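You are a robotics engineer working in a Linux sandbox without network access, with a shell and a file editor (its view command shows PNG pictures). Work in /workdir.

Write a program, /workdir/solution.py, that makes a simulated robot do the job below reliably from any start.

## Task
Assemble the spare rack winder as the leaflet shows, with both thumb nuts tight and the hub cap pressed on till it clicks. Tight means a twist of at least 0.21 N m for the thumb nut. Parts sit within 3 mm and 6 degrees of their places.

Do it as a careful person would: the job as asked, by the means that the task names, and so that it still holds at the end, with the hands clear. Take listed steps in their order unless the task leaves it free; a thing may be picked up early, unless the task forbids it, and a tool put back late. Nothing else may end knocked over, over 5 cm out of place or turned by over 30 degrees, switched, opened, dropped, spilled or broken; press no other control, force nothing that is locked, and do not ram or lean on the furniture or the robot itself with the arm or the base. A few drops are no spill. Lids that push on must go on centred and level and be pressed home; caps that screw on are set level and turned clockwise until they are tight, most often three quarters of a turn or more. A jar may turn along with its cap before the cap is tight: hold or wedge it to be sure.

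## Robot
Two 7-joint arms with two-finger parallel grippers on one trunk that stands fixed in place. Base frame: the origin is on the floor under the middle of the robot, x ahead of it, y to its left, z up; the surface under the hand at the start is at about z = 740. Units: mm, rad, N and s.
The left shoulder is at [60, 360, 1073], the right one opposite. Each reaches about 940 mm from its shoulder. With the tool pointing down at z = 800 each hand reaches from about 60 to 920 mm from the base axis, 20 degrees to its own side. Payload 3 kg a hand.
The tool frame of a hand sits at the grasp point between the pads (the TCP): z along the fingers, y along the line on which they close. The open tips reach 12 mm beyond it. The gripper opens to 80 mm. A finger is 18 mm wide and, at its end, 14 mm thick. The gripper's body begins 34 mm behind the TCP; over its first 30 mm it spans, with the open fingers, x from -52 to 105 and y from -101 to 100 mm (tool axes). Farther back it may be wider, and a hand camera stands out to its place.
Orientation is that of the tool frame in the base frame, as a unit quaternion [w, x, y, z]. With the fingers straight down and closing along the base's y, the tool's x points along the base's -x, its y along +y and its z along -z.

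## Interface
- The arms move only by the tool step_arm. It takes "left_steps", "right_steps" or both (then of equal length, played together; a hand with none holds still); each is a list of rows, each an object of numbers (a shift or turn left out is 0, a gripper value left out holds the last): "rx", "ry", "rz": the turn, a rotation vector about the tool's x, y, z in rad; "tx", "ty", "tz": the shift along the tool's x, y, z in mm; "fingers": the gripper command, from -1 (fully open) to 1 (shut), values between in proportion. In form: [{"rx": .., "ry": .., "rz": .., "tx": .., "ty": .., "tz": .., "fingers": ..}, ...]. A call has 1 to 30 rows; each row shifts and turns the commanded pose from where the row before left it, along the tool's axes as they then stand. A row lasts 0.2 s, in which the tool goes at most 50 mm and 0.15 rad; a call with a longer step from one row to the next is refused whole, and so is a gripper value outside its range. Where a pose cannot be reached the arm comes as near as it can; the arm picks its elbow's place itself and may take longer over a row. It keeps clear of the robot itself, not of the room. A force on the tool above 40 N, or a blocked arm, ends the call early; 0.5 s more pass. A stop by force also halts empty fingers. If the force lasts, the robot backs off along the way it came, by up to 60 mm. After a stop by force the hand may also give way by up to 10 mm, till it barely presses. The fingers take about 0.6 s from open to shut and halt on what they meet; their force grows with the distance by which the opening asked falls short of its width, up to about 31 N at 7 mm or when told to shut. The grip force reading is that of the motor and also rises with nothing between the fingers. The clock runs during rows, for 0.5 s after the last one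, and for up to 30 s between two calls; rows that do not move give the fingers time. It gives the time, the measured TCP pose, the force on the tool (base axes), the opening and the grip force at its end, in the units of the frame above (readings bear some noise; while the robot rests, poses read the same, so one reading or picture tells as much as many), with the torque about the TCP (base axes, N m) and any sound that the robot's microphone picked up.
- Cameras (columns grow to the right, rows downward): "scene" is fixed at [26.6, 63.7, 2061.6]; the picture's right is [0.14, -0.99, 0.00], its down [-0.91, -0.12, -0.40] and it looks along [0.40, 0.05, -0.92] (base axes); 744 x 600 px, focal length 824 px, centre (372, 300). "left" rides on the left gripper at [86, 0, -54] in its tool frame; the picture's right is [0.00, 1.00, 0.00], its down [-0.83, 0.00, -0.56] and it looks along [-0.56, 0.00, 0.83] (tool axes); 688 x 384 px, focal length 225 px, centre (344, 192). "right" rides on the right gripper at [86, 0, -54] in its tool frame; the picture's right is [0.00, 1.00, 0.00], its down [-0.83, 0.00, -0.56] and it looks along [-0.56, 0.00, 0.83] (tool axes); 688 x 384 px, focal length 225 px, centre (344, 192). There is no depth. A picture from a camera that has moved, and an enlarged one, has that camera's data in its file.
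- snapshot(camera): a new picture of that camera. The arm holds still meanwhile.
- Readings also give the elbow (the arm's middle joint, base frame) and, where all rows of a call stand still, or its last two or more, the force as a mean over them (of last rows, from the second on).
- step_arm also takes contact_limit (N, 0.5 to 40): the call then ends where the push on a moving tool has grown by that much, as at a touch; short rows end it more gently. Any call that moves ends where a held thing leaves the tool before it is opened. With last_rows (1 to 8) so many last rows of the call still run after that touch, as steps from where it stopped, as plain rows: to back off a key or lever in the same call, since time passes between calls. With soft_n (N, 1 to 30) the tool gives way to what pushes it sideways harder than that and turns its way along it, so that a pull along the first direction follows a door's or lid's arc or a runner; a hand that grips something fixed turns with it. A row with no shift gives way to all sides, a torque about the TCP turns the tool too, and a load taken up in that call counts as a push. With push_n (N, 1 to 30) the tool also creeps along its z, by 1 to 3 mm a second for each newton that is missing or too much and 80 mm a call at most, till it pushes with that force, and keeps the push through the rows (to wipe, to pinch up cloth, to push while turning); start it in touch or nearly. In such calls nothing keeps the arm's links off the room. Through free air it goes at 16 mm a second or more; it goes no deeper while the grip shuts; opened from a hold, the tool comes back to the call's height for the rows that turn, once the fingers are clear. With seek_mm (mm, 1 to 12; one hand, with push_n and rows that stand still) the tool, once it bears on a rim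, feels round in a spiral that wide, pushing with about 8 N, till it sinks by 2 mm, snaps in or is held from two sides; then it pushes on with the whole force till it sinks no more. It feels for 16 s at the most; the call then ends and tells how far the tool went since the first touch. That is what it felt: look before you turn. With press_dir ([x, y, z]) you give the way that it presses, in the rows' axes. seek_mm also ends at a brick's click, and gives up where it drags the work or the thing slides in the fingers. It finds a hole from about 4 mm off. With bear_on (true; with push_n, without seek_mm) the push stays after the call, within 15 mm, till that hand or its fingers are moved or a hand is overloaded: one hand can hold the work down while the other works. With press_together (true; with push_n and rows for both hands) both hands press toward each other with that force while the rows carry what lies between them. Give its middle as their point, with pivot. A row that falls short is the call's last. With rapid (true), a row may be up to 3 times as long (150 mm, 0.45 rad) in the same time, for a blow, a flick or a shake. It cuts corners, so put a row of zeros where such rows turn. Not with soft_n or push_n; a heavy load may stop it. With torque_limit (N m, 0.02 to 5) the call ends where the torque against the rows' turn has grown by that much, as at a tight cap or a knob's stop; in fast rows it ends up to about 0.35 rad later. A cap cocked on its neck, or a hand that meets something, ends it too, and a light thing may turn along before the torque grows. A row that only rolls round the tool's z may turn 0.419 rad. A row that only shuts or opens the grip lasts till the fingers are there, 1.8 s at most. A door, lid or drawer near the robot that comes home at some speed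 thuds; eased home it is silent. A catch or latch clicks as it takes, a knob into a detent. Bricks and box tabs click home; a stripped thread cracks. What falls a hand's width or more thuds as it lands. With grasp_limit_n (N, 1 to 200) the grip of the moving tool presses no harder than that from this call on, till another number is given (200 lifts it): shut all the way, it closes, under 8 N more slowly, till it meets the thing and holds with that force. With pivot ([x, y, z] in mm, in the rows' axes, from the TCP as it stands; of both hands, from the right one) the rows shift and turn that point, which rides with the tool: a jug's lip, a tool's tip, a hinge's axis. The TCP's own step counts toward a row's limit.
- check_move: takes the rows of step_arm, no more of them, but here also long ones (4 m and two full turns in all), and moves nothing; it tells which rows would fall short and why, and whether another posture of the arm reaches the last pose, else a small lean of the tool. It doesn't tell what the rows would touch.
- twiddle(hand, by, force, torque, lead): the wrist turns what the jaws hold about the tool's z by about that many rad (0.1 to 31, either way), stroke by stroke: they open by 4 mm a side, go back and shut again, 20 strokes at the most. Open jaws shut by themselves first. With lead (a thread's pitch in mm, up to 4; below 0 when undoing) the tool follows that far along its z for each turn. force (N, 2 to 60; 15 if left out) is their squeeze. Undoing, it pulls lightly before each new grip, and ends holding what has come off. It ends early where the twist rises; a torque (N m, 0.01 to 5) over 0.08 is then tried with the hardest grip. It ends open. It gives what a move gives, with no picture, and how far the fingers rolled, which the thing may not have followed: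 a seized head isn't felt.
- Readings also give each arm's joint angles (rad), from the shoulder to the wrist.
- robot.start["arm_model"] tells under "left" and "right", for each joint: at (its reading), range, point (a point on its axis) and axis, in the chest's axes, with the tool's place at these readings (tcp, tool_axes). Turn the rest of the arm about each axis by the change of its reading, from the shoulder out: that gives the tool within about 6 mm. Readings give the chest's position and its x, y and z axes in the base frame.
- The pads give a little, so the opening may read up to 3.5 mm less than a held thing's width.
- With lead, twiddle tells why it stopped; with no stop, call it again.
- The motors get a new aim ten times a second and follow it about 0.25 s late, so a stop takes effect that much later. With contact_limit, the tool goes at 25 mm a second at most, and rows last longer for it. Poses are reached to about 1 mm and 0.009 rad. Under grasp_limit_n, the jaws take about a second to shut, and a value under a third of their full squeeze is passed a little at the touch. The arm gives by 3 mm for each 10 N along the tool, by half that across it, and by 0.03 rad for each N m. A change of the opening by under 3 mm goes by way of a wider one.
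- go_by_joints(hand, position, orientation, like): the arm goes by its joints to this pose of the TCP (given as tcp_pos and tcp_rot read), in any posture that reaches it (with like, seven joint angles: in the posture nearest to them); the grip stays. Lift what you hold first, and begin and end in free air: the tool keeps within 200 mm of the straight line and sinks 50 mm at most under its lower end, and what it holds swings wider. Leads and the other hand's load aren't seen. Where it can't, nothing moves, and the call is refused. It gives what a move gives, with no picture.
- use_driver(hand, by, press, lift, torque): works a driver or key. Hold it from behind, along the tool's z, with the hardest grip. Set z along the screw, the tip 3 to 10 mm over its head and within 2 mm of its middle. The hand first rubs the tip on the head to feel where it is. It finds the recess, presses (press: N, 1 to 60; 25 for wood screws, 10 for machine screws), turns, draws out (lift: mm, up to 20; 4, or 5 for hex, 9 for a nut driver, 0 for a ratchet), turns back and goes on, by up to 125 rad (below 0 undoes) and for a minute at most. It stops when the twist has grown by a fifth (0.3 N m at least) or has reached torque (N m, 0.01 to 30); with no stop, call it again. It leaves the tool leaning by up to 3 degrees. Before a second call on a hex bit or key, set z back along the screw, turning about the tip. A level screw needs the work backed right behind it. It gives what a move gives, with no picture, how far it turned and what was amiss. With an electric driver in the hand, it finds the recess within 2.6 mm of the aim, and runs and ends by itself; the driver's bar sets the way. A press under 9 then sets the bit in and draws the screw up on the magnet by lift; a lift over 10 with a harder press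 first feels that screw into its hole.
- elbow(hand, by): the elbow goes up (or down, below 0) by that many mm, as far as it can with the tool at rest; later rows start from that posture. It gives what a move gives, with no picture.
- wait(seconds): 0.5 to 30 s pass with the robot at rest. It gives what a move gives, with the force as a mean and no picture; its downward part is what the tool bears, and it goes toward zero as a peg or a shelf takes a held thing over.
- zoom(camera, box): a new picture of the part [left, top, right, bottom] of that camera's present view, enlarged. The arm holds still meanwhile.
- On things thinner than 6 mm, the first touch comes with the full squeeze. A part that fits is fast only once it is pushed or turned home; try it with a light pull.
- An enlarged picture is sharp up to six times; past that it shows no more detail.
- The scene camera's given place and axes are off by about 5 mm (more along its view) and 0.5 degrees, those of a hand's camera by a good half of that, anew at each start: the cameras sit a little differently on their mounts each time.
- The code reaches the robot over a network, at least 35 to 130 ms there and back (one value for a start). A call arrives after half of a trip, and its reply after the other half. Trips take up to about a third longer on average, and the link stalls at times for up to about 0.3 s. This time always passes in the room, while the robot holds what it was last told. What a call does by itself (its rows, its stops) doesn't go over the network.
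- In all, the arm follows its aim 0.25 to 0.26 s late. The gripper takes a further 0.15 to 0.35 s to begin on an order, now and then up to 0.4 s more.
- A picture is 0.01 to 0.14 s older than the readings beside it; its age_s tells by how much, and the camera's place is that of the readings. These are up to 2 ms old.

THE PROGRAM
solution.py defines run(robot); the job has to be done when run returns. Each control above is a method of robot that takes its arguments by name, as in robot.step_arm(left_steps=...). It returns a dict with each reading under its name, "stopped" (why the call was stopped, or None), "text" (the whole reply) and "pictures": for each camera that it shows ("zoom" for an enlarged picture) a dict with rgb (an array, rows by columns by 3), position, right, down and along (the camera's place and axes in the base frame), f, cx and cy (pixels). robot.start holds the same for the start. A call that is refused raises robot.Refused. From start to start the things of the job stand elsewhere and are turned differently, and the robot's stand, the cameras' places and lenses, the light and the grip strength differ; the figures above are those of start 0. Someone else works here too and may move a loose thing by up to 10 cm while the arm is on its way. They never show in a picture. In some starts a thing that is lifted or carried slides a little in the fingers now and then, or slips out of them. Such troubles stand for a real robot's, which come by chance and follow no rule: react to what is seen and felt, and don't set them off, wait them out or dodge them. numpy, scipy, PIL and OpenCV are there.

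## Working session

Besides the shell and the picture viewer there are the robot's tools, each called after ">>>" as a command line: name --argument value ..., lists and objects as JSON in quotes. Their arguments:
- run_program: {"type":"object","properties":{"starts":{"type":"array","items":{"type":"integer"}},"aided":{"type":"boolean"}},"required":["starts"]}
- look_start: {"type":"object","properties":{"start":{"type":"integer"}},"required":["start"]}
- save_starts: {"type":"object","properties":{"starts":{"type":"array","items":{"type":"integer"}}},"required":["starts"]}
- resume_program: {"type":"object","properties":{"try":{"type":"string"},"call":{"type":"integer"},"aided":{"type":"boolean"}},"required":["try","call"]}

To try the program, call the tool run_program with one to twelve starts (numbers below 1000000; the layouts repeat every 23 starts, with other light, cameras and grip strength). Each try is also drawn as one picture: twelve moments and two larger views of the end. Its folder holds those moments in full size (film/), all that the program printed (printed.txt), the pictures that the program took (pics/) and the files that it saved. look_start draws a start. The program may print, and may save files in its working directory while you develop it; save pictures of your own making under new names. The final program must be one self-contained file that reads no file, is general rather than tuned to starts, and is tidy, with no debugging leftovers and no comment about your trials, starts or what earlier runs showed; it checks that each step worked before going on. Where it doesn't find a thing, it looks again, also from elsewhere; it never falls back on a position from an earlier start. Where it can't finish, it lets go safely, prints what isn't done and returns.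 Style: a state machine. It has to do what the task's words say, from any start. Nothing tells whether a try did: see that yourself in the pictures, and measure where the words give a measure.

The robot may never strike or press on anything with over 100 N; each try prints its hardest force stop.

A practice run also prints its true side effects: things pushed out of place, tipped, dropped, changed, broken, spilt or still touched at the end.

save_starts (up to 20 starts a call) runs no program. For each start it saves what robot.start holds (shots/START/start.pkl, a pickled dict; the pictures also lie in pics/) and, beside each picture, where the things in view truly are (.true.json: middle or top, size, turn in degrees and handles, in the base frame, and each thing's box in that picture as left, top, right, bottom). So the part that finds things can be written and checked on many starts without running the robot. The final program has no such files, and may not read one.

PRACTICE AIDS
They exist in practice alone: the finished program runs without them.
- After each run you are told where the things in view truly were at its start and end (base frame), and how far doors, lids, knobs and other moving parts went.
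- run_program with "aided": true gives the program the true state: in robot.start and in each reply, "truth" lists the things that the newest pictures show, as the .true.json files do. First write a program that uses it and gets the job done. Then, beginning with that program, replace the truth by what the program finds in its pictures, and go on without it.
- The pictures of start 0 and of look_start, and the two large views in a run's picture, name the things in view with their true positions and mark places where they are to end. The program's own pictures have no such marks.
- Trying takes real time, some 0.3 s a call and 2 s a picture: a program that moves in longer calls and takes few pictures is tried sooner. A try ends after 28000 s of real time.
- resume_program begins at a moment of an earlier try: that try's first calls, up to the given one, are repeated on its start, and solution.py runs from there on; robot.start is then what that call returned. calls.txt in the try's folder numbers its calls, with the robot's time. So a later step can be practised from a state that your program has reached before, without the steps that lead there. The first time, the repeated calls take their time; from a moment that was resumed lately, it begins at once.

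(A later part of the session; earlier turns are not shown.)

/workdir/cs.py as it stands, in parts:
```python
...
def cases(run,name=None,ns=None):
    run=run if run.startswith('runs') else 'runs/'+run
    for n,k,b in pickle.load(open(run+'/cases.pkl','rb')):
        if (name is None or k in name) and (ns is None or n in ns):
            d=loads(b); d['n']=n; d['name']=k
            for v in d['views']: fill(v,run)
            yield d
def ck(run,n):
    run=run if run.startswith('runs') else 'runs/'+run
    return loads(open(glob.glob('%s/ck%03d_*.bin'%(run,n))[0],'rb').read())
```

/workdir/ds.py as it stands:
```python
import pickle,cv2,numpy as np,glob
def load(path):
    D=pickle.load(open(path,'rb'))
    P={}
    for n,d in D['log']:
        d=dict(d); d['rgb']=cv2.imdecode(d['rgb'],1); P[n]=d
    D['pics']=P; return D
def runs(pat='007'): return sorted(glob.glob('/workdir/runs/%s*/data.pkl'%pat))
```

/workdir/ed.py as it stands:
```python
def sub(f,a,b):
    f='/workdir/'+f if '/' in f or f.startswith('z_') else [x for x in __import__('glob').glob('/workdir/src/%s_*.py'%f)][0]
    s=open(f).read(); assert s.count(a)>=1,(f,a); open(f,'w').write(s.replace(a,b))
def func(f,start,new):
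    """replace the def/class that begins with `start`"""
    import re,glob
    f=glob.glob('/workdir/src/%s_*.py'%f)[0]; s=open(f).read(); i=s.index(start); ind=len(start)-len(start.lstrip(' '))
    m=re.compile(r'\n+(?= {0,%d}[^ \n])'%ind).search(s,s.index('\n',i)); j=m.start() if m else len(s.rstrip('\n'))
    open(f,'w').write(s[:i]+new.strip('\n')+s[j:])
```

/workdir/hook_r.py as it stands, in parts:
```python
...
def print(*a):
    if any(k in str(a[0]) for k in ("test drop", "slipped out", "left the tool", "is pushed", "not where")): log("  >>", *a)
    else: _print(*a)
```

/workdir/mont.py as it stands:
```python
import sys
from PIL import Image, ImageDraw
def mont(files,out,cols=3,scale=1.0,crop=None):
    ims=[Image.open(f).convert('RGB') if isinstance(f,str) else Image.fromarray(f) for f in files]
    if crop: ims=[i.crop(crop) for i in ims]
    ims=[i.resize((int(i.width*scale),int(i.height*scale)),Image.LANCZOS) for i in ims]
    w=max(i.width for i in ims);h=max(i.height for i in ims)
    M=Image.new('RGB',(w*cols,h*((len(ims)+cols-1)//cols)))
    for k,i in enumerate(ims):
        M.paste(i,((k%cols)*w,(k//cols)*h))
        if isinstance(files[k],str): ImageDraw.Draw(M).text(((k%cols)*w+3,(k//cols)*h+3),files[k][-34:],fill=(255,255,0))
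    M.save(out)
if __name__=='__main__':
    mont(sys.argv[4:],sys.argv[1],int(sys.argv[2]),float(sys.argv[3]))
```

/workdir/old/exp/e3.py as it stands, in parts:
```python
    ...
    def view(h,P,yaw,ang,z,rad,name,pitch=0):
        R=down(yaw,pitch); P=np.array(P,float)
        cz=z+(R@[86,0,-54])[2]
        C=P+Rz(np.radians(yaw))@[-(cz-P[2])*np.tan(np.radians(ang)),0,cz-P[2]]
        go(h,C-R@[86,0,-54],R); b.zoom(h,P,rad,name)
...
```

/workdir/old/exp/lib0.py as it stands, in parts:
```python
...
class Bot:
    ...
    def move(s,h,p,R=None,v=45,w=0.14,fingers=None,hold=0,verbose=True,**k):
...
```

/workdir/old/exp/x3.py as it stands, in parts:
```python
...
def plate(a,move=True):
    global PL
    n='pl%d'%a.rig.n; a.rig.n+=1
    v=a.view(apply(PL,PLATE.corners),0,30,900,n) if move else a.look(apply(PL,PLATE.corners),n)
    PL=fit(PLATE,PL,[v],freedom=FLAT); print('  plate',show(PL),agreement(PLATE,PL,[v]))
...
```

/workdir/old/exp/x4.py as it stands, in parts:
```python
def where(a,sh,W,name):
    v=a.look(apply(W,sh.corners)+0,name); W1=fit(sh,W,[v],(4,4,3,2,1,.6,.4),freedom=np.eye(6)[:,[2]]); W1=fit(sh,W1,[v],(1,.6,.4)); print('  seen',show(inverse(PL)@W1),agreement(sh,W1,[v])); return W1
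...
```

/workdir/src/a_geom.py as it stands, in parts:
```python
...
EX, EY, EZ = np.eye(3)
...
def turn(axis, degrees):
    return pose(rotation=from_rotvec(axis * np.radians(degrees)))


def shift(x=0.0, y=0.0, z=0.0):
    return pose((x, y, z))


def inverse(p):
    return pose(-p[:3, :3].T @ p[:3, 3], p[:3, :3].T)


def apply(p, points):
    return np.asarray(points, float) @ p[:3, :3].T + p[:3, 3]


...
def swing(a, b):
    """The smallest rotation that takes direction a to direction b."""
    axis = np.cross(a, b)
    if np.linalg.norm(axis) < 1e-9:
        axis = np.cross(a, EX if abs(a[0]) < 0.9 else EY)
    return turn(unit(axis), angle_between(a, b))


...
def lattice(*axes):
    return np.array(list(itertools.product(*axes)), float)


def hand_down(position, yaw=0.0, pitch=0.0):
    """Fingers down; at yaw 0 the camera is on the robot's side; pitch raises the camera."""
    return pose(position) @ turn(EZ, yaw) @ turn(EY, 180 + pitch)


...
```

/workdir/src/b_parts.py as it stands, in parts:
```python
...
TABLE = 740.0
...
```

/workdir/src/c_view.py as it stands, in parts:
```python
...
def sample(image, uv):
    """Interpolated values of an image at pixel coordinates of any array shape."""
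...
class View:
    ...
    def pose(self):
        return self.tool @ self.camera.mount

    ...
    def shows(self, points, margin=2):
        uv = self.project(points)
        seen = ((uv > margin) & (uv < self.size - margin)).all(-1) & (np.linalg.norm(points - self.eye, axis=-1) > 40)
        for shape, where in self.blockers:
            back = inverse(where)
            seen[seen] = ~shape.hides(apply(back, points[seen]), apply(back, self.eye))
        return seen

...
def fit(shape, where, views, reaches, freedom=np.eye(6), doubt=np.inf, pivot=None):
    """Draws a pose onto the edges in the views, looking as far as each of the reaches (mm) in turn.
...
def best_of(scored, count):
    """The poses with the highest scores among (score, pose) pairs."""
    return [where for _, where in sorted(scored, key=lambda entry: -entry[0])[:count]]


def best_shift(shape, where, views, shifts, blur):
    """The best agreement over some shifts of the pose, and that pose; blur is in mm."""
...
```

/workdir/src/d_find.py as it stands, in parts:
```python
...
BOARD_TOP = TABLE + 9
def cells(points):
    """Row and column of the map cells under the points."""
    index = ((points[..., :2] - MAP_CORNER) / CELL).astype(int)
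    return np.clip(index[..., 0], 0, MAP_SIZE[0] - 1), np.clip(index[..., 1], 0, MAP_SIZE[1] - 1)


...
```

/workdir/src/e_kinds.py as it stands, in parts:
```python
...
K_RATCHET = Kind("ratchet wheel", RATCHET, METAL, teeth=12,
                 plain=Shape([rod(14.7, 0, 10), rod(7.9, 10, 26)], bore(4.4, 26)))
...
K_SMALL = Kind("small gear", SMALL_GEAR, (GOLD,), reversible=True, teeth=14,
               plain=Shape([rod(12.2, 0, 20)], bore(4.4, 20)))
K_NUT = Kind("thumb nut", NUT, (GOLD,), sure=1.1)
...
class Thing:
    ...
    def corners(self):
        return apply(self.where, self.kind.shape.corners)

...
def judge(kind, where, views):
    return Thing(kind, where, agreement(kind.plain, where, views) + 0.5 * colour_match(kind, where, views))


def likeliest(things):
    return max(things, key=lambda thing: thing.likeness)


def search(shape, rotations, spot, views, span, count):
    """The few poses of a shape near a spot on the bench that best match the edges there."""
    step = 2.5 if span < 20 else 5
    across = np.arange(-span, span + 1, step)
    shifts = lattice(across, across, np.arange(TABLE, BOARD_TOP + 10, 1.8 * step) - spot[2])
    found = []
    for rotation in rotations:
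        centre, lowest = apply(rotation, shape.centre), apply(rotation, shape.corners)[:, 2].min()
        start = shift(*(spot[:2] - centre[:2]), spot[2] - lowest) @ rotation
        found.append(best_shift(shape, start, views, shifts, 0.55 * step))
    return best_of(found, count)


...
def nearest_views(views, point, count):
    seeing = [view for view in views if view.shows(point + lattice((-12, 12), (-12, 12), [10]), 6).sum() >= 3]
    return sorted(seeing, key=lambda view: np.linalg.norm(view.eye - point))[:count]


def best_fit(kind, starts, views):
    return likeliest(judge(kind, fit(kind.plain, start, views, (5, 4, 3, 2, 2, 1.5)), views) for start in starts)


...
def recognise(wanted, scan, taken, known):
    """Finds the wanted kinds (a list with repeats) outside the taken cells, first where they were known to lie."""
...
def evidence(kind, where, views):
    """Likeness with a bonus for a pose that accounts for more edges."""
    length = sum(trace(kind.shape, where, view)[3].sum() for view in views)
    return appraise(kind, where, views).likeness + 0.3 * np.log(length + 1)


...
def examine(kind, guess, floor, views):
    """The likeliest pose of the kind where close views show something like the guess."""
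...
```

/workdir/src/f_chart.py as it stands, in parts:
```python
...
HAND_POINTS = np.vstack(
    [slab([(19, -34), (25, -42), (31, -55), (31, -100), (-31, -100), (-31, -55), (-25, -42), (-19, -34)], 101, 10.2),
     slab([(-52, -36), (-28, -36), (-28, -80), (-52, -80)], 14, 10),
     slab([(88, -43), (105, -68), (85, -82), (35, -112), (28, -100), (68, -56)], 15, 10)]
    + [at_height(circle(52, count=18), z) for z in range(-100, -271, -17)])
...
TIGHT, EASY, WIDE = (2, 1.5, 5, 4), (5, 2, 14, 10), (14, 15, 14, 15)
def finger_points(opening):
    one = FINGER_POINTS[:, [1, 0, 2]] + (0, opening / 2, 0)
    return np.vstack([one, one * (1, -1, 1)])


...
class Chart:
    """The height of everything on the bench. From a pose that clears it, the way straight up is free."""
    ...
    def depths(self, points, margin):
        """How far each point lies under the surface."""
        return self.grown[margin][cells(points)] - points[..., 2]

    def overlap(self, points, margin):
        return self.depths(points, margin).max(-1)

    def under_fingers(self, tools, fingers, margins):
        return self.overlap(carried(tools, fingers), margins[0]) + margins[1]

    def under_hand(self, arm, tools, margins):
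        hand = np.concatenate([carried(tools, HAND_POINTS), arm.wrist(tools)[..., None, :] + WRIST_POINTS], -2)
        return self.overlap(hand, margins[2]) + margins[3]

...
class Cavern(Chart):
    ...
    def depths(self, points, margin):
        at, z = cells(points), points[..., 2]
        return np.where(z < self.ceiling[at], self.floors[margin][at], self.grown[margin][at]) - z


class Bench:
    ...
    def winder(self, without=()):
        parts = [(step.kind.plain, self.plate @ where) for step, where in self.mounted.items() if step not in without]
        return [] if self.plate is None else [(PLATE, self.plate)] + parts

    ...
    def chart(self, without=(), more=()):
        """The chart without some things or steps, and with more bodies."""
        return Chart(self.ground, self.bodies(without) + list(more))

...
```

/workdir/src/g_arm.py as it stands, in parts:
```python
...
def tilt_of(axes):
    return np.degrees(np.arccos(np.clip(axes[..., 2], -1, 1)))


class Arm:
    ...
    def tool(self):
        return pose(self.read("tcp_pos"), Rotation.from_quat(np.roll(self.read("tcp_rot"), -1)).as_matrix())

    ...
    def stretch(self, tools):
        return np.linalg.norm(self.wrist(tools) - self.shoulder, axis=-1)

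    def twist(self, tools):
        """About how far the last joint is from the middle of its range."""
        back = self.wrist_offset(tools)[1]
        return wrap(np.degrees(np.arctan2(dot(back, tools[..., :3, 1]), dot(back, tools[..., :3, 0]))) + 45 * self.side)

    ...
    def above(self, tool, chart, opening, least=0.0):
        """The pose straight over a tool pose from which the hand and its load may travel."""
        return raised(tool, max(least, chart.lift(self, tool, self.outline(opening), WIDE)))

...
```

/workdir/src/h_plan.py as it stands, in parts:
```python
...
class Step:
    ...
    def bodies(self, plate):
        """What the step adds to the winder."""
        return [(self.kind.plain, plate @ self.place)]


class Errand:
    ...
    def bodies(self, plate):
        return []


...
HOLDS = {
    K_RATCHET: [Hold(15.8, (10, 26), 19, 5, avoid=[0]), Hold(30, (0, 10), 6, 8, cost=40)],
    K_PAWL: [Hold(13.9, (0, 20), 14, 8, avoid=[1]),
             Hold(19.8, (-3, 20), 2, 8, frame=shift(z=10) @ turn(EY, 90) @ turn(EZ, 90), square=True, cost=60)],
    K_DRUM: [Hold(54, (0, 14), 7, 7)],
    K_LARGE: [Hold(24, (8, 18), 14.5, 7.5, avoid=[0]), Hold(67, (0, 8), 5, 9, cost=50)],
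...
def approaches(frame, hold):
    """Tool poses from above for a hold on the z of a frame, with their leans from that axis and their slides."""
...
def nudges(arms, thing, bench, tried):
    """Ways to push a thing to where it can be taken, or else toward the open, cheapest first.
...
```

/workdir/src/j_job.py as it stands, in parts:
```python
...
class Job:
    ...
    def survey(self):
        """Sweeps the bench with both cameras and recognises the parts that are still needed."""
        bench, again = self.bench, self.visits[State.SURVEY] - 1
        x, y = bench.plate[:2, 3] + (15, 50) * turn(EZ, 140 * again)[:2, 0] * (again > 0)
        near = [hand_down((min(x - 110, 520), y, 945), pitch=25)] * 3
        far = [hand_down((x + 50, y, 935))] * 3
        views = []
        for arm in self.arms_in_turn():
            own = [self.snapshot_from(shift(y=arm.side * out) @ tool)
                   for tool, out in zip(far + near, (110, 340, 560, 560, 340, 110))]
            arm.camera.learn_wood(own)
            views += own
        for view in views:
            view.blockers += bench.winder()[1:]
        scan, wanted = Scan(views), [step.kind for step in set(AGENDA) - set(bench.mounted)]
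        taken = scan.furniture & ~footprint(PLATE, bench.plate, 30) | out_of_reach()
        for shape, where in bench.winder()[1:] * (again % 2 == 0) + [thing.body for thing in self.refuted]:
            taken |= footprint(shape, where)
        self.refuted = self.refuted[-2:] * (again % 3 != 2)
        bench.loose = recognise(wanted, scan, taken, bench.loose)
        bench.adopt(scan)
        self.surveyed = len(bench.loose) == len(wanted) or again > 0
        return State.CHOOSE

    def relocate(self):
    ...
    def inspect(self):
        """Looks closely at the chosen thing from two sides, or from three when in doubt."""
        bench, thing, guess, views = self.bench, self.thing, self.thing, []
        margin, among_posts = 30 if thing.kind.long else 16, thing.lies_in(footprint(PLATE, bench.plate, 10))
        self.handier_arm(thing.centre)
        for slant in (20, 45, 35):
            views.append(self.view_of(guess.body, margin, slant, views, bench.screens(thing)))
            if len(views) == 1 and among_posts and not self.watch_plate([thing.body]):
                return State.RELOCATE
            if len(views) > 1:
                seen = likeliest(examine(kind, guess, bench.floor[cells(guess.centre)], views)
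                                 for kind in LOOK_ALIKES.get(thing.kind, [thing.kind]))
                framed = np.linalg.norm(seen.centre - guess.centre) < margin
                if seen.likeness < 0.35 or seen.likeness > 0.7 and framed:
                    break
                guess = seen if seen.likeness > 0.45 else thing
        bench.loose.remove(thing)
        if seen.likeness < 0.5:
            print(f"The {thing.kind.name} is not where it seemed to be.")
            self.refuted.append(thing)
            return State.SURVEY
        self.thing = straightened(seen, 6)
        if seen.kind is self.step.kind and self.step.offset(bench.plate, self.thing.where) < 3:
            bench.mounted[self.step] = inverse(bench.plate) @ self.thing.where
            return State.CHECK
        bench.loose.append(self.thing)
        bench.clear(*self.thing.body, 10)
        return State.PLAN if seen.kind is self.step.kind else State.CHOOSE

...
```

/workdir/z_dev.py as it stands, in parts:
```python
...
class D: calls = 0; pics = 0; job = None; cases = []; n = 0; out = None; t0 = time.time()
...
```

```bash
cd /workdir && grep -n "does not show under" -A32 runs/032_start312/log.txt | cut -c1-300 | cut -d- -f2- ; for s in 313 306 242 299 305 308 309 312 316 311 319; do echo "== $s"; grep -E "TESTDROP|NUDGE|left the tool" -A0 runs/032_start$s/log.txt | grep -v '^--\|>>' | sed 's/stop.*left the tool.*one/SLIP/' | cut -c5-62 | uniq | head -16 | tr '\n' ';'; echo; done
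```

```text
267:  >> The small gear does not show under the hand.
111 INSPECT [small gear on the shaft] call 458 t=863 real 1203
    examine p462 small gear [847.5 367.3 752.4] t57 y103.8 off 9.9 L0.00 2.9s
    examine p462 thumb nut [857.5 369.7 758.6] t121 y98.2 off 8.3 L0.01 1.2s
  >> The small gear is not where it seemed to be.
112 SURVEY [small gear on the shaft] call 462 t=870 real 1219
    found 3s plate [ 763 -140] t2 1.14, cap [ 496 -235] t5 1.20, nut [769  64] t3 1.27, nut [515 185] t0 1.27, sleeve [ 855 -188] t3 1.08, handle [ 578 -164] t89 0.97, sleeve [ 782 -254] t2 0.87, gear [946 382] t6 0.64 MISSING []
113 CHOOSE [small gear on the shaft] call 487 t=910 real 1259
114 INSPECT [small gear on the shaft] call 487 t=910 real 1260
    examine p492 small gear [945.3 382.2 740. ] t[-0.2  0.1] y22.5 off 2.0 L1.06 2.8s
    examine p492 thumb nut [939.9 386.2 754.7] t92 y25.1 off 9.2 L0.54 0.9s
115 PLAN [small gear on the shaft] call 492 t=926 real 1275
    LIES small gear tilt 0 at [-262.2  277.    10. ] plate [667.8 120.6]
116 MAKE_ROOM [small gear on the shaft] call 492 t=926 real 1276
    NUDGE small gear 0s 0
  >> make_room: there is no way to take the small gear
117 RECOVER [small gear on the shaft] call 492 t=926 real 1276
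118 CHOOSE [small gear on the shaft] call 496 t=937 real 1283
119 INSPECT [small gear on the shaft] call 496 t=937 real 1284
    examine p500 small gear [944.3 381.8 740.5] t[0.6 0.1] y48.0 off 1.1 L1.02 3.0s
    examine p500 thumb nut [942.8 373.6 752.5] t83 y87.6 off 7.0 L0.55 1.1s
120 PLAN [small gear on the shaft] call 500 t=946 real 1301
    LIES small gear tilt 0 at [-261.8  276.1   10.5] plate [667.8 120.6]
121 MAKE_ROOM [small gear on the shaft] call 500 t=946 real 1301
    NUDGE small gear 0s 0
  >> make_room: there is no way to take the small gear
122 RECOVER [small gear on the shaft] call 500 t=946 real 1301
123 CHOOSE [small gear on the shaft] call 504 t=958 real 1309
124 INSPECT [small gear on the shaft] call 504 t=958 real 1309
    examine p508 small gear [945.4 382.1 740. ] t[-0. -0.] y22.3 off 1.1 L1.08 2.8s
    examine p508 thumb nut [939.6 386.3 755.7] t91 y29.4 off 7.5 L0.57 1.0s
125 PLAN [small gear on the shaft] call 508 t=966 real 1321
    LIES small gear tilt 0 at [-262.1  277.    10. ] plate [667.8 120.6]
== 313
SLIP [719.6  44.4 886.1] [-0.1 -0.8  0.1];NUDGE ratchet wheel 35s 16 c229 gap 5 lean 28 to [-52.4 -6;SLIP [636.8  87.  799.4] [-0.3  0.2  0.4];TESTDROP pawl at [-37.1 -29.   25.2];TESTDROP pawl at [-63.6  24.6  69.5];TESTDROP wire drum at [ -2.9  -6.4 114.3];SLIP [544.8 276.3 794.1] [-0.3  0.2 -0.4];TESTDROP wire drum at [-25.6 -35.3  75. ];SLIP [651.5  96.1 798.6] [ 1.4  0.  -0.1];TESTDROP small gear at [-33.7 -29.6  60. ];
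== 306
NUDGE pawl 5s 10 c262 gap 5 lean 28 to [-124.4   89.1    5;NUDGE pawl 12s 9 c249 gap 5 lean 28 to [-122.9   77.4    5;TESTDROP pawl at [ 12.3 -36.5  34.9];TESTDROP pawl at [-33.8  -3.5  78.5];NUDGE pawl 40s 18 c191 gap 5 lean 16 to [-122.4  -92.1    ;TESTDROP pawl at [-19.  -34.2  23.2];SLIP [721.2  92.8 834.7] [ 0.5 -0.8 -0.7];NUDGE large gear 2s 12 c296 gap 0 lean 28 to [-286.2  156.;TESTDROP small gear at [ 49.9  -0.9 109.1];NUDGE small gear 7s 0;NUDGE small gear 8s 0;NUDGE small gear 14s 4 c586 gap 5 lean 40 to [42.9 -5.9 18;NUDGE small gear 9s 1 c546 gap 5 lean 48 to [58.4  5.5 18.;NUDGE small gear 8s 1 c790 gap 5 lean 48 to [59.4  4.4 18.;NUDGE small gear 8s 2 c652 gap 25 lean 40 to [47.3  7.6 18;NUDGE small gear 8s 2 c811 gap 25 lean 40 to [48.5  7.4 17;
== 242
TESTDROP pawl at [-35.7 -14.8  25.7];TESTDROP pawl at [-24.9  -2.4  80. ];TESTDROP pawl at [-33.3 -27.4  34.7];NUDGE large gear 3s 12 c332 gap 0 lean 40 to [-304.2  109.;TESTDROP small gear at [81.8 23.9 77.4];
== 299
TESTDROP pawl at [-45.    7.6  73. ];TESTDROP small gear at [-75.5   8.6  93. ];TESTDROP small gear at [-18.3  -9.9  79.2];TESTDROP spacer sleeve at [-41.2 -38.   68.1];TESTDROP spacer sleeve at [-63.6  11.1  80.2];TESTDROP thumb nut at [ 40.6 -13.7 113.6];
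== 305
TESTDROP pawl at [ 48.1 -14.2  70.4];NUDGE pawl 47s 24 c136 gap 5 lean 40 to [ 51.9 -89.6  13.1;TESTDROP small gear at [-16.2 -19.2  72.7];TESTDROP small gear at [ 20.9   0.6 117.8];
== 308
TESTDROP ratchet wheel at [ -2.4 -24.8  64.9];TESTDROP pawl at [-50.7   4.   80.2];TESTDROP pawl at [ 31.2 -32.1  43.8];TESTDROP wire drum at [-67.5  -7.7  86.1];TESTDROP wire drum at [-32.7 -32.7  42.9];TESTDROP small gear at [ -1.2 -37.6  57.7];
== 309
TESTDROP pawl at [  4.6 -15.5  31.9];TESTDROP small gear at [-29.8 -21.3  64.2];
== 312
TESTDROP pawl at [80.5 23.8 84.8];TESTDROP pawl at [ 66.7 -15.4  25.3];TESTDROP pawl at [61.5 24.5 79.5];NUDGE small gear 0s 0;NUDGE small gear 1s 0;NUDGE small gear 0s 0;NUDGE small gear 1s 0;NUDGE small gear 0s 0;NUDGE small gear 1s 0;NUDGE small gear 0s 0;
== 316
TESTDROP pawl at [-17.9 -26.7  24.4];TESTDROP pawl at [-18.8 -12.9  73.8];TESTDROP pawl at [-33.8  -6.3  78. ];NUDGE pawl 21s 8 c394 gap 5 lean 28 to [-5.4 11.5 18.5];NUDGE pawl 63s 14 c288 gap 0 lean 40 to [ -5.9 -73.7  13.8;NUDGE pawl 29s 22 c323 gap 0 lean 28 to [-68.5 -45.4  13.8;TESTDROP small gear at [-25.2   1.8  82.1];
== 311
TESTDROP pawl at [-11.8   1.8 109.6];NUDGE pawl 20s 12 c249 gap 5 lean 28 to [-75.8  34.6  12.9;TESTDROP small gear at [ 15.6 -31.8  58.6];NUDGE small gear 52s 24 c213 gap 5 lean 28 to [ 39.6 -43.3;NUDGE small gear 42s 22 c214 gap 5 lean 28 to [-49.5 -44.8;TESTDROP small gear at [-23.6 -27.5  62.9];
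== 319
TESTDROP ratchet wheel at [-43.3  21.   64.6];TESTDROP pawl at [ 48.3 -27.4  41.7];TESTDROP pawl at [ 34.1 -37.3  40.8];NUDGE pawl 34s 22 c128 gap 5 lean 28 to [  55.7 -126.     ;TESTDROP wire drum at [ 67.6 -23.   86.6];TESTDROP wire drum at [-46.7  -7.3  86.4];TESTDROP small gear at [-80.9  -9.   86.5];NUDGE small gear 26s 12 c312 gap 5 lean 28 to [-117.5  -67;
```

```bash
cd /workdir && export OMP_NUM_THREADS=1 && cat > q1.py <<'EOF'
from cs import *
job,_=ck('032_start312',115); b,th=job.bench,job.thing; arm=job.arms[0]; hold=HOLDS[th.kind][0]
tools,leans,slides=approaches(th.where@hold.frame,hold)
s=arm.stretch(tools); k=np.argsort(s)[:8]; print(th.centre); print(np.c_[s[k],leans[k],slides[k],arm.twist(tools[k])])
ch=b.chart([th]); print(ch.under_fingers(tools[k],finger_points(33),TIGHT),ch.under_hand(arm,tools[k],TIGHT))
r,c=cells(th.centre); print((b.ground[r-20:r+21:4,c-20:c+21:4]-TABLE).astype(int))
for p in range(30,70,4):
    T=hand_down(th.centre+10*EZ,0,p); T2=hand_down(th.centre+10*EZ,0,-p); print(p,arm.stretch(T@shift(z=-12)).round(),arm.stretch(T2@shift(z=-12)).round())
S=pickle.load(open(glob.glob('shots/*/start.pkl')[0],'rb')); m=S['arm_model']['left']; print(m)
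EOF
python q1.py; grep -h "grasp \|placing" runs/0[23]*/log.txt | grep -o "st70[0-9]" | sort | uniq -c; grep -h "check_move" runs/0[23]*/log.txt | cut -c1-250 | sed 's/[0-9.]\+/N/g' | sort | uniq -c | sort -rn | head -5; grep -E "examine|found" runs/026_start237/log.txt | tail -3 | cut -c1-200; sed -n '/    def viewpoint/,$p' src/g_arm.py; cat src/i_pose.py | sed -n 58,90p
```

```text
[945.29 382.22 750.  ]
[[ 703.43   48.      2.   -136.47]
 [ 703.43  -48.      2.     43.53]
 [ 704.1   -48.      0.     43.53]
 [ 704.1    48.      0.   -136.47]
 [ 705.45   42.      2.   -136.44]
 [ 705.45  -42.      2.     43.56]
 [ 705.66  -48.      2.     61.89]
 [ 705.66   48.      2.   -118.11]]
[-1.8  -1.8   0.2   0.2  -2.02 -2.02 -1.8  -1.8 ] [123.11 123.11 125.11 125.11 127.56 127.56 162.11 162.11]
[[ 0  0  0  0  0  0  0  0  0  0  0]
 [ 0  0  0  0  0  0  0  0  0  0  0]
 [ 0  0  0  0  0  0  0  0  0  0  0]
 [ 0  0  0  0  0  0  0  0  0  0  0]
 [ 0  0  0  0  0  0  0  0  0  0  0]
 [ 0  0  0  0  0  0  0  0  0  0  0]
 [ 0  0  0  0  0  0  0  0  0  0  0]
 [ 0  0  0  0  0  0  0  0  0  0  0]
 [ 0  0  0 10  0  0  0  0  0  0  0]
 [ 0  0  0  0  0  0  0  0  0  0  0]
 [ 0  0  0  0  0  0  0  0  0  0  0]]
30 926.0 714.0
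34 943.0 707.0
38 959.0 702.0
42 976.0 699.0
46 992.0 696.0
50 1008.0 696.0
54 1023.0 697.0
58 1038.0 700.0
62 1053.0 704.0
66 1066.0 709.0
{'at': [0.00506, -0.37385, 0.07662, 2.66843, 0.03735, 0.84648, 0.05184], 'range': [[-2.86234, 2.86234], [-1.72788, 1.72788], [-2.86234, 2.86234], [0.10472, 3.03687], [-2.86234, 2.86234], [-0.57596, 3.12414], [-3.64774, 2.07694]], 'point': [[60.0, 360.0, 0.0], [60.0, 360.0, 0.0], [-55.4, 360.6, 294.2], [21.2, 353.9, 324.2], [362.8, 333.2, 131.5], [362.8, 333.2, 131.5], [450.6, 328.6, 24.5]], 'axis': [[0.0, 0.0, -1.0], [0.005, 1.0, 0.0], [0.3651, -0.0018, -0.931], [0.0762, 0.9967, 0.0279], [-0.7479, 0.0386, 0.6627], [0.0515, 0.9987, 0.0], [0.0001, 0.0, 1.0]], 'slides': [False, False, False, False, False, False, False], 'tcp': [450.6, 328.6, -75.5], 'tool_axes': [[-1.0, -0.0003, 0.0001], [-0.0003, 1.0, 0.0], [-0.0001, 0.0, -1.0]]}
      2 st700
      2 st701
      5 st702
      9 st703
      2 st704
      9 st705
      5 st706
     11 st707
      1 st708
     14     check_move: right hand would fall short: row N, N, N (row N: joint N at its end (N is at the shoulder); short by N mm and N rad; another posture of the arm reaches the last pose)
      9     check_move: right hand would fall short: row N (row N: joint N, N at its end (N is at the shoulder); short by N mm and N rad; another posture of the arm reaches the last pose)
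      4     check_move: right hand would fall short: row N, N, N, N, N, N, N, N, N, N, N, N, N (row N: joint N at its end (N is at the shoulder); short by N mm and N rad; another posture of the arm reaches the last pose)
      4     check_move: right hand would fall short: row N, N, N, N, N, N, N, N, N, N (row N: joint N at its end (N is at the shoulder); short by N mm and N rad; another posture of the arm reaches the last pose)
      4     check_move: right hand would fall short: row N, N, N, N, N, N, N, N, N (row N: joint N at its end (N is at the shoulder); short by N mm and N rad; another posture of the arm reaches the last pose)
    found 7s plate [ 813 -189] t2 1.13, cap [ 759 -203] t3 1.22, nut [775 -70] t1 1.26, nut [674 -77] t2 1.28, gear [602 155] t2 0.96, sleeve [831  80] t1 1.21, sleeve [599 -68] t1 1.20, handle [ 620 
    found 6s plate [ 813 -190] t2 1.16, cap [ 759 -204] t8 1.22, nut [775 -71] t1 1.27, nut [674 -78] t1 1.25, gear [602 155] t2 0.92, sleeve [831  79] t1 1.20, sleeve [599 -68] t1 1.21, handle [ 620 
    found 4s plate [ 813 -189] t1 1.15, cap [ 759 -204] t5 1.22, nut [775 -71] t1 1.26, nut [674 -78] t2 1.28, gear [603 155] t3 0.94, sleeve [831  79] t1 1.18, sleeve [599 -68] t1 1.21, handle [ 619 
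    def viewpoint(self, point, radius, chart, slant, earlier=(), apart=35):
        """The best pose to see a point from, at about a slant and at an angle apart from the earlier views."""
        tools = []
        for yaw, pitch, lean in itertools.product(range(0, 360, 15), (0, -15), (15, 25, 35, 45, 52)):
            hand = hand_down((0, 0, 0), yaw, pitch)
            eye = point + 170 * (EZ - np.tan(np.radians(lean)) * turn(EZ, yaw)[:3, 0])
            tools.append(pose(eye - apply(hand, self.camera.mount[:3, 3])) @ hand)
        lift = np.maximum(chart.lift(self, np.array(tools), self.outline(FULLY_OPEN), WIDE), 0)
        tools = raised(tools, lift)
        eyes = (tools @ self.camera.mount)[:, :3, 3]
        lines = unit(eyes - point)
        cost = self.strain(tools) + 0.2 * lift + 0.5 * np.abs(tilt_of(lines) - slant)
        cost += chart.hides(point, radius, eyes) + 0.04 * np.abs(self.twist(tools) - self.twist(self.tool))
        for view in earlier:
            cost += 2 * np.maximum(apart - np.degrees(np.arccos(np.minimum(lines @ unit(view.eye - point), 1))), 0)
        if cost.min() == np.inf:
            raise Trouble(f"the {self.name} arm finds no place to look from")
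        return tools[cost.argmin()]
                      doubt=np.array([4, 0.5, 4, 0.1, 0.05, 0.015]))
        return sharpen(kind, fit(kind.plain, start, views, (2, 1.5, 1.5, 1), **limits), views, **limits)

    def merit(where):
        slid = np.linalg.norm(apply(where, hold.point) - apply(guess, hold.point))
        turned = angle_between(where[:3, 2], guess[:3, 2]) if kind.round else 2.5 * turn_between(where, guess)
        return agreement(kind.shape, where, views, 1.5) - 0.003 * slid - 0.001 * turned

    where, passes = guess, [(kind.plain, closing, 32), (kind.shape, closing, 20)]
    if kind in (K_PAWL, K_CRANK):
        passes.insert(0, (kind.plain, own_axis(guess), 88))
    for shape, axis, most in passes:
        tries = [pose(depth * deeper) @ about(apply(where, hold.point), turn(axis, angle)) @ where
                 for depth in range(-8, 9, 4) for angle in range(-most, most + 1, 4)]
        starts = best_of([best_shift(shape, start, views, slides, 0.5) for start in tries], 6)
        where = max(map(settled, [where] + starts), key=merit)
    return appraise(kind, where, views)


def follow_mounted(step, plate, views):
    """The step's part at whatever height and spin it has on its post."""
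    kind, place = step.kind, plate @ step.place
    spins = np.arange(0, 360, 5) if kind in (K_PAWL, K_CRANK) else [0]
    rises = np.arange(0, step.gates[0] - step.seat, 1.0)[:, None] * EZ
    starts = [best_shift(kind.plain, place @ turn(EZ, a), views, rises, 1.5 if len(spins) > 1 else 0.7) for a in spins]
    starts = [place] + best_of(starts, 3)
    limits = dict(doubt=np.array([0.05, 0.05, 5, 0.002, 0.002, 0.2]))
    fits = [sharpen(kind, fit(kind.plain, start, views, (2.5, 2, 1.5), pivot=start[:3, 3], **limits), views,
                    pivot=start[:3, 3], **limits) for start in starts]
    return likeliest(appraise(kind, raised(where, max(place[2, 3] - 1 - where[2, 3], 0)), views) for where in fits)
```

```bash
cd /workdir && export OMP_NUM_THREADS=1 && cat > q2.py <<'EOF'
from cs import *
job,_=ck('032_start312',115); b,th=job.bench,job.thing; arm=job.arms[0]; hold=HOLDS[th.kind][0]
tools,leans,slides=approaches(th.where@hold.frame,hold); T=tools[np.argsort(arm.stretch(tools))[1]]
ch=b.chart(); im=cv2.applyColorMap(np.uint8(np.clip(ch.heights-TABLE,0,240)),cv2.COLORMAP_TURBO)
P=apply(T,HAND_POINTS); d=ch.depths(P,5); r,c=cells(P); im[r,c]=255; im[r[d>0],c[d>0]]=(255,0,255)
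im=cv2.resize(im[::-1,::-1][:250,:400],None,fx=2.4,fy=2.4,interpolation=cv2.INTER_NEAREST)
print(P[d.argmax()],d.max())
v=[x for x in cases('032_start312',['survey'],[112])][0]['views']; v=sorted(v,key=lambda v:np.linalg.norm(v.eye-th.centre))
pics=np.vstack([cv2.resize(x.rgb[...,::-1],(537,300)) for x in v[:2]])
cv2.imwrite('v/a.png',np.hstack([im,pics]))
EOF
python q2.py; grep -E "examine.*large|MISSING \['" runs/026_start237/log.txt | sed 's/found.*MISS/MISS/' | head -8
```

```text
[928.66 291.25 794.89] 119.11110011262542
    examine p300 large gear [918.  381.7 740.2] t[-0.  -0.1] y7.9 off 0.7 L0.96 5.7s
    examine p310 large gear [897.3 334.7 743.7] t[2.5 2.1] y3.8 off 12.1 L-0.00 4.8s
    MISSING ['large gear']
    MISSING ['large gear']
    MISSING ['large gear']
    MISSING ['large gear']
    MISSING ['large gear']
    MISSING ['large gear']
```

View /workdir/v/a.png

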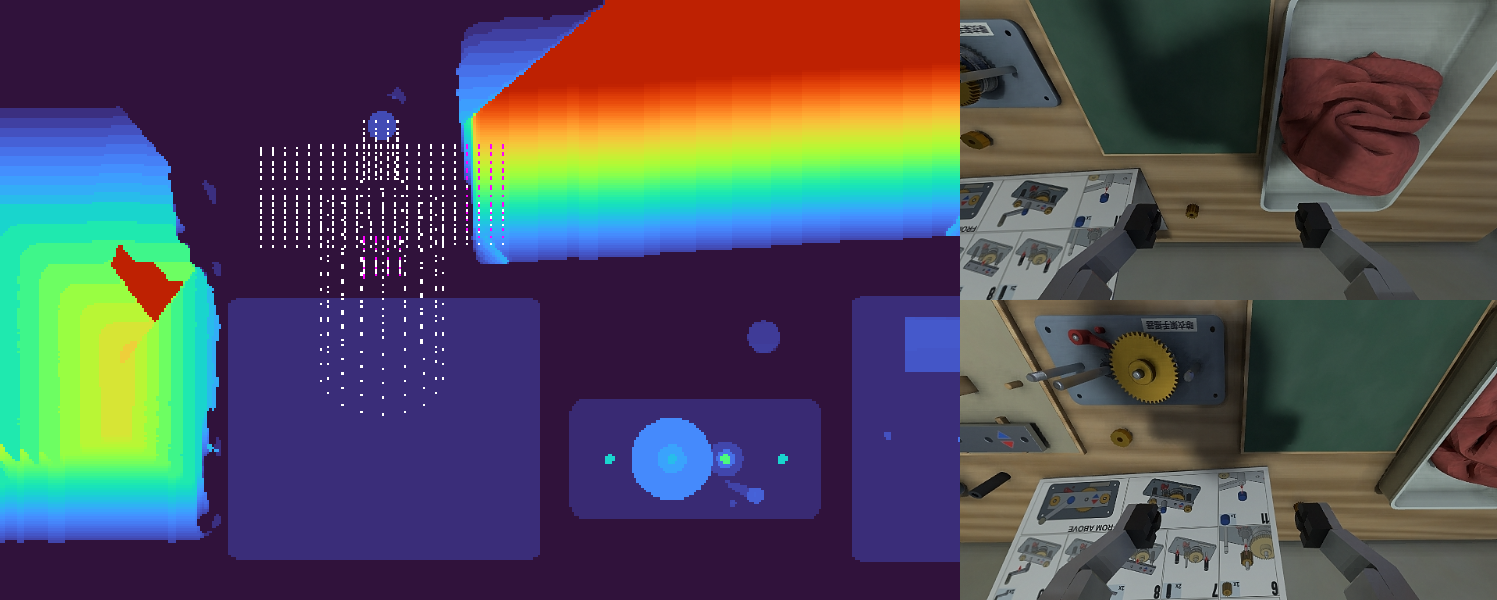

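```bash
cd /workdir && export OMP_NUM_THREADS=1 && cat > q3.py <<'EOF'
from cs import *
import dev,itertools
def NH(leans,step):
    K=sorted(((l,s,y) for l in leans for s in range(0,360,step if l else 360) for y in range(0,360,step)),key=lambda k:k[1]%30+k[2]%30)
    return np.array([swing(EZ, turn(EZ, s)[:3, :3] @ turn(EY, l)[:3, 2]) @ hand_down((0, 0, 0), y) for l,s,y in K])
job,_=ck('032_start312',115)
for leans,step in (((40,48),15),((48,56),15),((40,48,56),10)):
    dev.NUDGING_HANDS=NH(leans,step); t=time.time(); N=nudges(job.arms,job.thing,job.bench,[])
    print(leans,step,len(N),'%.0fs'%(time.time()-t),[(round(n.cost),n.gap,n.move.round().tolist(),round(tilt_of(-n.tool[:3,2])),round(n.tool[2,1],2),round(n.arm.stretch(n.tool))) for n in N[:3]],flush=True)
EOF
python q3.py > o1.txt 2>&1 &
cat > q4.py <<'EOF'
from cs import *
import copy
TRUE={'299':(K_NUT,(603,34,811)),'301':(K_RATCHET,(621,14,760)),'305':(K_SMALL,(671,99,849)),'309':(K_SMALL,(697,53,798)),'311':(K_SMALL,(690,143,794))}
def data(r):
    run='032_start'+r
    for d in list(cases(run,['survey']))[-6:]:
        job,_=ck(run,d['n']); yield d['n'],job,d['views']
def core(kind,where):
    c=apply(where,kind.shape.centre); return c+(apply(where,kind.plain.sample)-c)*(0.75,0.75,1)
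def perches(kind,bench,views):
    chart=Chart(bench.floor,bench.winder())
    places=apply(bench.plate,lattice(np.arange(-115,116,2.5),np.arange(-60,61,2.5),[0]))
    found=[]
    for rotation in sum(kind.rests,[]):
        start=pose(-apply(rotation,kind.shape.centre))@rotation
        spots=places+chart.overlap(places[:,None]+core(kind,start)[::3],0)[:,None]*EZ
        tiles=np.unique(spots//(50,50,20),axis=0,return_inverse=True)[1].ravel()
        for tile in range(tiles.max()+1):
            own=spots[tiles==tile]; mid=own[len(own)//2]
            found.append(best_shift(kind.plain,pose(mid)@start,views,own-mid,1.4))
    return found,chart
if __name__=='__main__':
  for r in sys.argv[1:]:
    kind,tr=TRUE[r]
    for n,job,views in list(data(r))[:3]:
        t=time.time(); b=job.bench; V=nearest_views(views,b.plate[:3,3]+30*EZ,4)
        U=[copy.copy(v) for v in V]
        for u in U: u.blockers=u.blockers[:3]
        found,chart=perches(kind,b,U); t1=time.time()-t
        found.sort(key=lambda e:-e[0]); P=[w for _,w in found[:40]]
        rank=[i for i,(s,w) in enumerate(found) if np.linalg.norm(apply(w,kind.shape.centre)-tr)<8][:1]
        T=[judge(kind,fit(kind.plain,w,V,(4,3,2,2,1.5)),V) for w in P]
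        T=[x for x in T if np.mean(chart.depths(core(kind,x.where),0)>3)<0.15]
        T.sort(key=lambda x:-x.likeness); D=[]
        for x in T:
            if all(np.linalg.norm(x.centre-y.centre)>10 for y in D): D.append(x)
        print(r,n,len(V),'rank',rank,'%.0fs %.0fs'%(t1,time.time()-t),' | '.join('%.2f e%.2f d%.0f'%(x.likeness,evidence(kind,x.where,V),np.linalg.norm(x.centre-tr)) for x in D[:4]),flush=True)
EOF
python q4.py 309 299 301 311 305; wait; cat o1.txt
```

```text
(40, 48) 15 0 0s []
(48, 56) 15 0 0s []
(40, 48, 56) 10 0 0s []
Traceback (most recent call last):
  File "/workdir/q4.py", line 32, in <module>
    T=[judge(kind,fit(kind.plain,w,V,(4,3,2,2,1.5)),V) for w in P]
                  ~~~^^^^^^^^^^^^^^^^^^^^^^^^^^^^^^
  File "/workdir/src/c_view.py", line 199, in fit
    points, push, misfit, weights = (np.concatenate(column) for column in zip(
    ^^^^^^^^^^^^^^^^^^^^^^^^^^^^^
ValueError: not enough values to unpack (expected 4, got 0)
```

```bash
cd /workdir && export OMP_NUM_THREADS=1 && sed -i 's/+30\*EZ,4)/+66*EZ,4)/' q4.py && (python q4.py 309 299 & python q4.py 301 311 305; wait); grep -n "def snapshot" -A22 src/g_arm.py
```

```text
309 93 2 rank [8] 4s 6s 0.70 e2.73 d2 | 0.54 e2.03 d65 | 0.47 e2.07 d70 | 0.47 e2.01 d84
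309 95 2 rank [37] 5s 6s 0.61 e2.33 d2 | 0.54 e1.64 d52 | 0.53 e1.56 d61 | 0.32 e2.01 d97
301 18 4 rank [6] 14s 16s 0.50 e2.57 d1 | 0.37 e2.34 d48 | 0.36 e2.35 d58 | 0.34 e2.44 d53
309 97 2 rank [18] 6s 7s 0.69 e2.69 d1 | 0.60 e2.02 d109 | 0.60 e2.01 d121 | 0.57 e1.98 d60
301 20 3 rank [41] 11s 13s 0.48 e2.24 d61 | 0.46 e2.25 d59 | 0.43 e2.24 d47 | 0.39 e2.30 d81
299 191 4 rank [0] 16s 20s 0.90 e2.73 d1 | 0.35 e2.34 d96 | 0.35 e2.34 d104
301 22 4 rank [24] 14s 16s 0.50 e2.52 d2 | 0.45 e2.41 d59 | 0.34 e2.32 d92 | 0.33 e2.33 d50
311 124 2 rank [1] 5s 6s 0.52 e2.33 d1 | 0.39 e2.09 d26 | 0.38 e2.10 d120 | 0.38 e2.06 d80
299 193 3 rank [1] 9s 13s 1.11 e2.93 d1 | 0.47 e2.10 d76 | 0.46 e2.08 d98 | 0.36 e2.24 d49
311 126 2 rank [14] 6s 8s 0.65 e2.55 d6 | 0.42 e2.09 d126 | 0.41 e1.91 d69 | 0.41 e2.02 d76
311 128 2 rank [6] 6s 8s 0.62 e2.46 d1 | 0.42 e2.02 d58 | 0.41 e1.85 d35 | 0.41 e1.88 d49
299 195 4 rank [0] 19s 26s 1.12 e3.04 d1 | 0.39 e2.36 d90
305 107 4 rank [1] 12s 15s 0.84 e2.93 d2 | 0.44 e2.30 d120 | 0.36 e2.19 d146 | 0.34 e2.08 d123
305 109 4 rank [0] 11s 13s 0.79 e2.91 d2 | 0.43 e2.27 d117 | 0.41 e2.38 d11 | 0.36 e2.21 d140
305 111 4 rank [0] 9s 12s 0.72 e2.89 d3 | 0.39 e2.07 d134 | 0.33 e2.07 d137 | 0.33 e2.04 d143
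234:    def snapshot(self, others=()):
235-        return self.camera.snapshot(self.tool, self.bodies() + list(others))
236-
237-    def look(self, shape, where, margin, others=()):
238-        return self.camera.zoom(self.tool, shape, where, margin, self.bodies() + list(others))
239-
240-    def viewpoint(self, point, radius, chart, slant, earlier=(), apart=35):
241-        """The best pose to see a point from, at about a slant and at an angle apart from the earlier views."""
242-        tools = []
243-        for yaw, pitch, lean in itertools.product(range(0, 360, 15), (0, -15), (15, 25, 35, 45, 52)):
244-            hand = hand_down((0, 0, 0), yaw, pitch)
245-            eye = point + 170 * (EZ - np.tan(np.radians(lean)) * turn(EZ, yaw)[:3, 0])
246-            tools.append(pose(eye - apply(hand, self.camera.mount[:3, 3])) @ hand)
247-        lift = np.maximum(chart.lift(self, np.array(tools), self.outline(FULLY_OPEN), WIDE), 0)
248-        tools = raised(tools, lift)
249-        eyes = (tools @ self.camera.mount)[:, :3, 3]
250-        lines = unit(eyes - point)
251-        cost = self.strain(tools) + 0.2 * lift + 0.5 * np.abs(tilt_of(lines) - slant)
252-        cost += chart.hides(point, radius, eyes) + 0.04 * np.abs(self.twist(tools) - self.twist(self.tool))
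253-        for view in earlier:
254-            cost += 2 * np.maximum(apart - np.degrees(np.arccos(np.minimum(lines @ unit(view.eye - point), 1))), 0)
255-        if cost.min() == np.inf:
256-            raise Trouble(f"the {self.name} arm finds no place to look from")
```

```bash
cd /workdir && export OMP_NUM_THREADS=1 && head -16 src/a_geom.py | tail -14; sed -n 1,27p src/i_pose.py; cat > e35.py <<'EOF'
from ed import *
open('/workdir/src/i_pose.py','a').write('''

def bearing_points(kind, where):
    """Points by which a part bears on what is under it, well within its outline from above."""
    centre = apply(where, kind.shape.centre)
    return centre + (apply(where, kind.plain.sample[::3]) - centre) * (0.75, 0.75, 1)


def perched(kind, bench, views, refuted):
    """A part that has fallen onto the winder, as a list of one or none. It is sought patch by patch on all levels."""
    chart, scored = Chart(bench.floor, bench.bodies()), []
    places = apply(bench.plate, lattice(np.arange(-115, 116, 2.5), np.arange(-60, 61, 2.5), [0]))
    views = sorted((view for view in views if view.shows(places).mean() > 0.2),
                   key=lambda view: np.linalg.norm(view.eye - bench.plate[:3, 3]))[:4]
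    for rotation in itertools.chain(*kind.rests) if views else ():
        start = pose(-apply(rotation, kind.shape.centre)) @ rotation
        rests = places + chart.overlap(places[:, None] + bearing_points(kind, start), 0)[:, None] * EZ
        patches = rests // (50, 50, 20)
        for patch in np.unique(patches, axis=0):
            own = rests[(patches == patch).all(1)]
            middle = own[len(own) // 2]
            scored.append(best_shift(kind.plain, pose(middle) @ start, views, own - middle, 1.4))
    things = [best_fit(kind, [start], views) for start in best_of(scored, 100)]
    things = [thing for thing in things if np.mean(chart.depths(bearing_points(kind, thing.where), 0) > 3) < 0.15
              and all(np.linalg.norm(thing.centre - other.centre) > 8 for other in refuted)]
    return [thing for thing in best_of([(evidence(kind, t.where, views), t) for t in things], 1) if thing.likeness > 0.45]
''')
sub('e','''    shifts = lattice(across, across, np.arange(TABLE, BOARD_TOP + 10, 1.8 * step) - spot[2])''',
'''    shifts = lattice(across, across, max(TABLE - spot[2], -9) + np.arange(0, 19, 1.8 * step))''')
sub('e','near a spot on the bench that','near a spot on a surface that')
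sub('j','''                seen = likeliest(examine(kind, guess, bench.floor[cells(guess.centre)], views)
''','''                floor = max(bench.floor[cells(guess.centre)], among_posts * guess.corners[:, 2].min())
                seen = likeliest(examine(kind, guess, floor, views)
''')
sub('j','''        self.refuted = self.refuted[-2:] * (again % 3 != 2)
        bench.loose = recognise(wanted, scan, taken, bench.loose)
''','''        bench.loose = recognise(wanted, scan, taken, bench.loose)
        if sum(thing.kind is self.step.kind for thing in bench.loose) < wanted.count(self.step.kind):
            bench.loose += perched(self.step.kind, bench, views, self.refuted)
        self.refuted = self.refuted[-2:] * (again % 3 != 2)
''')
EOF
python e35.py; cat > q5.py <<'EOF'
from q4 import *
for r in sys.argv[1:]:
    if r in TRUE:
      kind,tr=TRUE[r]
      for n,job,views in list(data(r))[:3]:
        t=time.time(); T=perched(kind,job.bench,views,[]); print(r,n,'%.0fs'%(time.time()-t),['%.2f d%.0f'%(x.likeness,np.linalg.norm(x.centre-tr)) for x in T],flush=True)
    else:
      r,k=r.split(':'); n,job,views=list(data(r))[0]; t=time.time(); T=perched(globals()[k],job.bench,views,[]); print('neg',r,k,'%.0fs'%(time.time()-t),['%.2f %s'%(x.likeness,apply(inverse(job.bench.plate),x.centre).round()) for x in T],flush=True)
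EOF
(python q5.py 309 299 312:K_SMALL 312:K_CAP 309:K_DRUM & python q5.py 301 311 305 299:K_CRANK 312:K_SLEEVE; wait)
```

```text
The hand cameras are calibrated on the wall plate and the bench is surveyed. Then a state machine (class Job)
takes the leaflet's steps in order: look closely, plan a grasp, pick, put on, and check by sight.
"""
import functools
import itertools
import re
from collections import namedtuple
from enum import Enum

import cv2
import numpy as np
from scipy import ndimage
from scipy.linalg import block_diag
from scipy.spatial import ConvexHull
# --------------------------------------------------------------------------
# Following known things by sight
# --------------------------------------------------------------------------

def lying_flat(where):
    return shift(*where[:2, 3], TABLE) @ turn(EZ, heading(where[:3, 0]))


def straightened(thing, slack):
    """The thing, set exactly on end if it is seen so within some degrees."""
    axis = thing.where[:3, 2]
    end = EZ * np.sign(axis[2])
    where = about(thing.centre, swing(axis, end)) @ thing.where if angle_between(axis, end) < slack else thing.where
    return Thing(thing.kind, where, thing.likeness, examined=True)


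def follow_plate(where, views, span=5):
    """The wall plate's pose, sought within a span (mm) of where it was, and how well the views agree."""
    across = np.linspace(-span, span, 2 * int(span ** 0.65) + 1)
    blur = (across[1] - across[0]) / 2
    starts = [best_shift(PLATE, where @ turn(EZ, a), views, lattice(across, across, [0]), blur)
              for a in np.arange(-(span // 12), span // 12 + 1) * 4]
    starts = [where] + best_of(starts, 3)
    fits = [fit(PLATE, start, views, (2 * blur, 2, 2, 1.5, 1, 0.7, 0.5), FLAT) for start in starts]
    return max(((agreement(PLATE, where, views), where) for where in fits), key=by_cost)[::-1]


301 18 25s ['0.56 d0']
309 93 32s ['0.62 d2']
301 20 23s []
309 95 29s ['0.52 d2']
301 22 23s ['0.64 d1']
309 97 25s ['0.71 d1']
311 124 26s ['0.52 d1']
311 126 20s ['0.67 d1']
299 191 44s ['0.97 d1']
311 128 27s ['0.59 d1']
305 107 31s ['0.90 d2']
299 193 52s ['1.20 d1']
305 109 30s ['0.85 d2']
299 195 52s ['1.09 d1']
305 111 30s ['0.80 d2']
neg 312 K_SMALL 15s []
neg 312 K_CAP 15s []
neg 309 K_DRUM 36s ['0.55 [-33. -45.  35.]']
neg 299 K_CRANK 127s []
neg 312 K_SLEEVE 13s []
```

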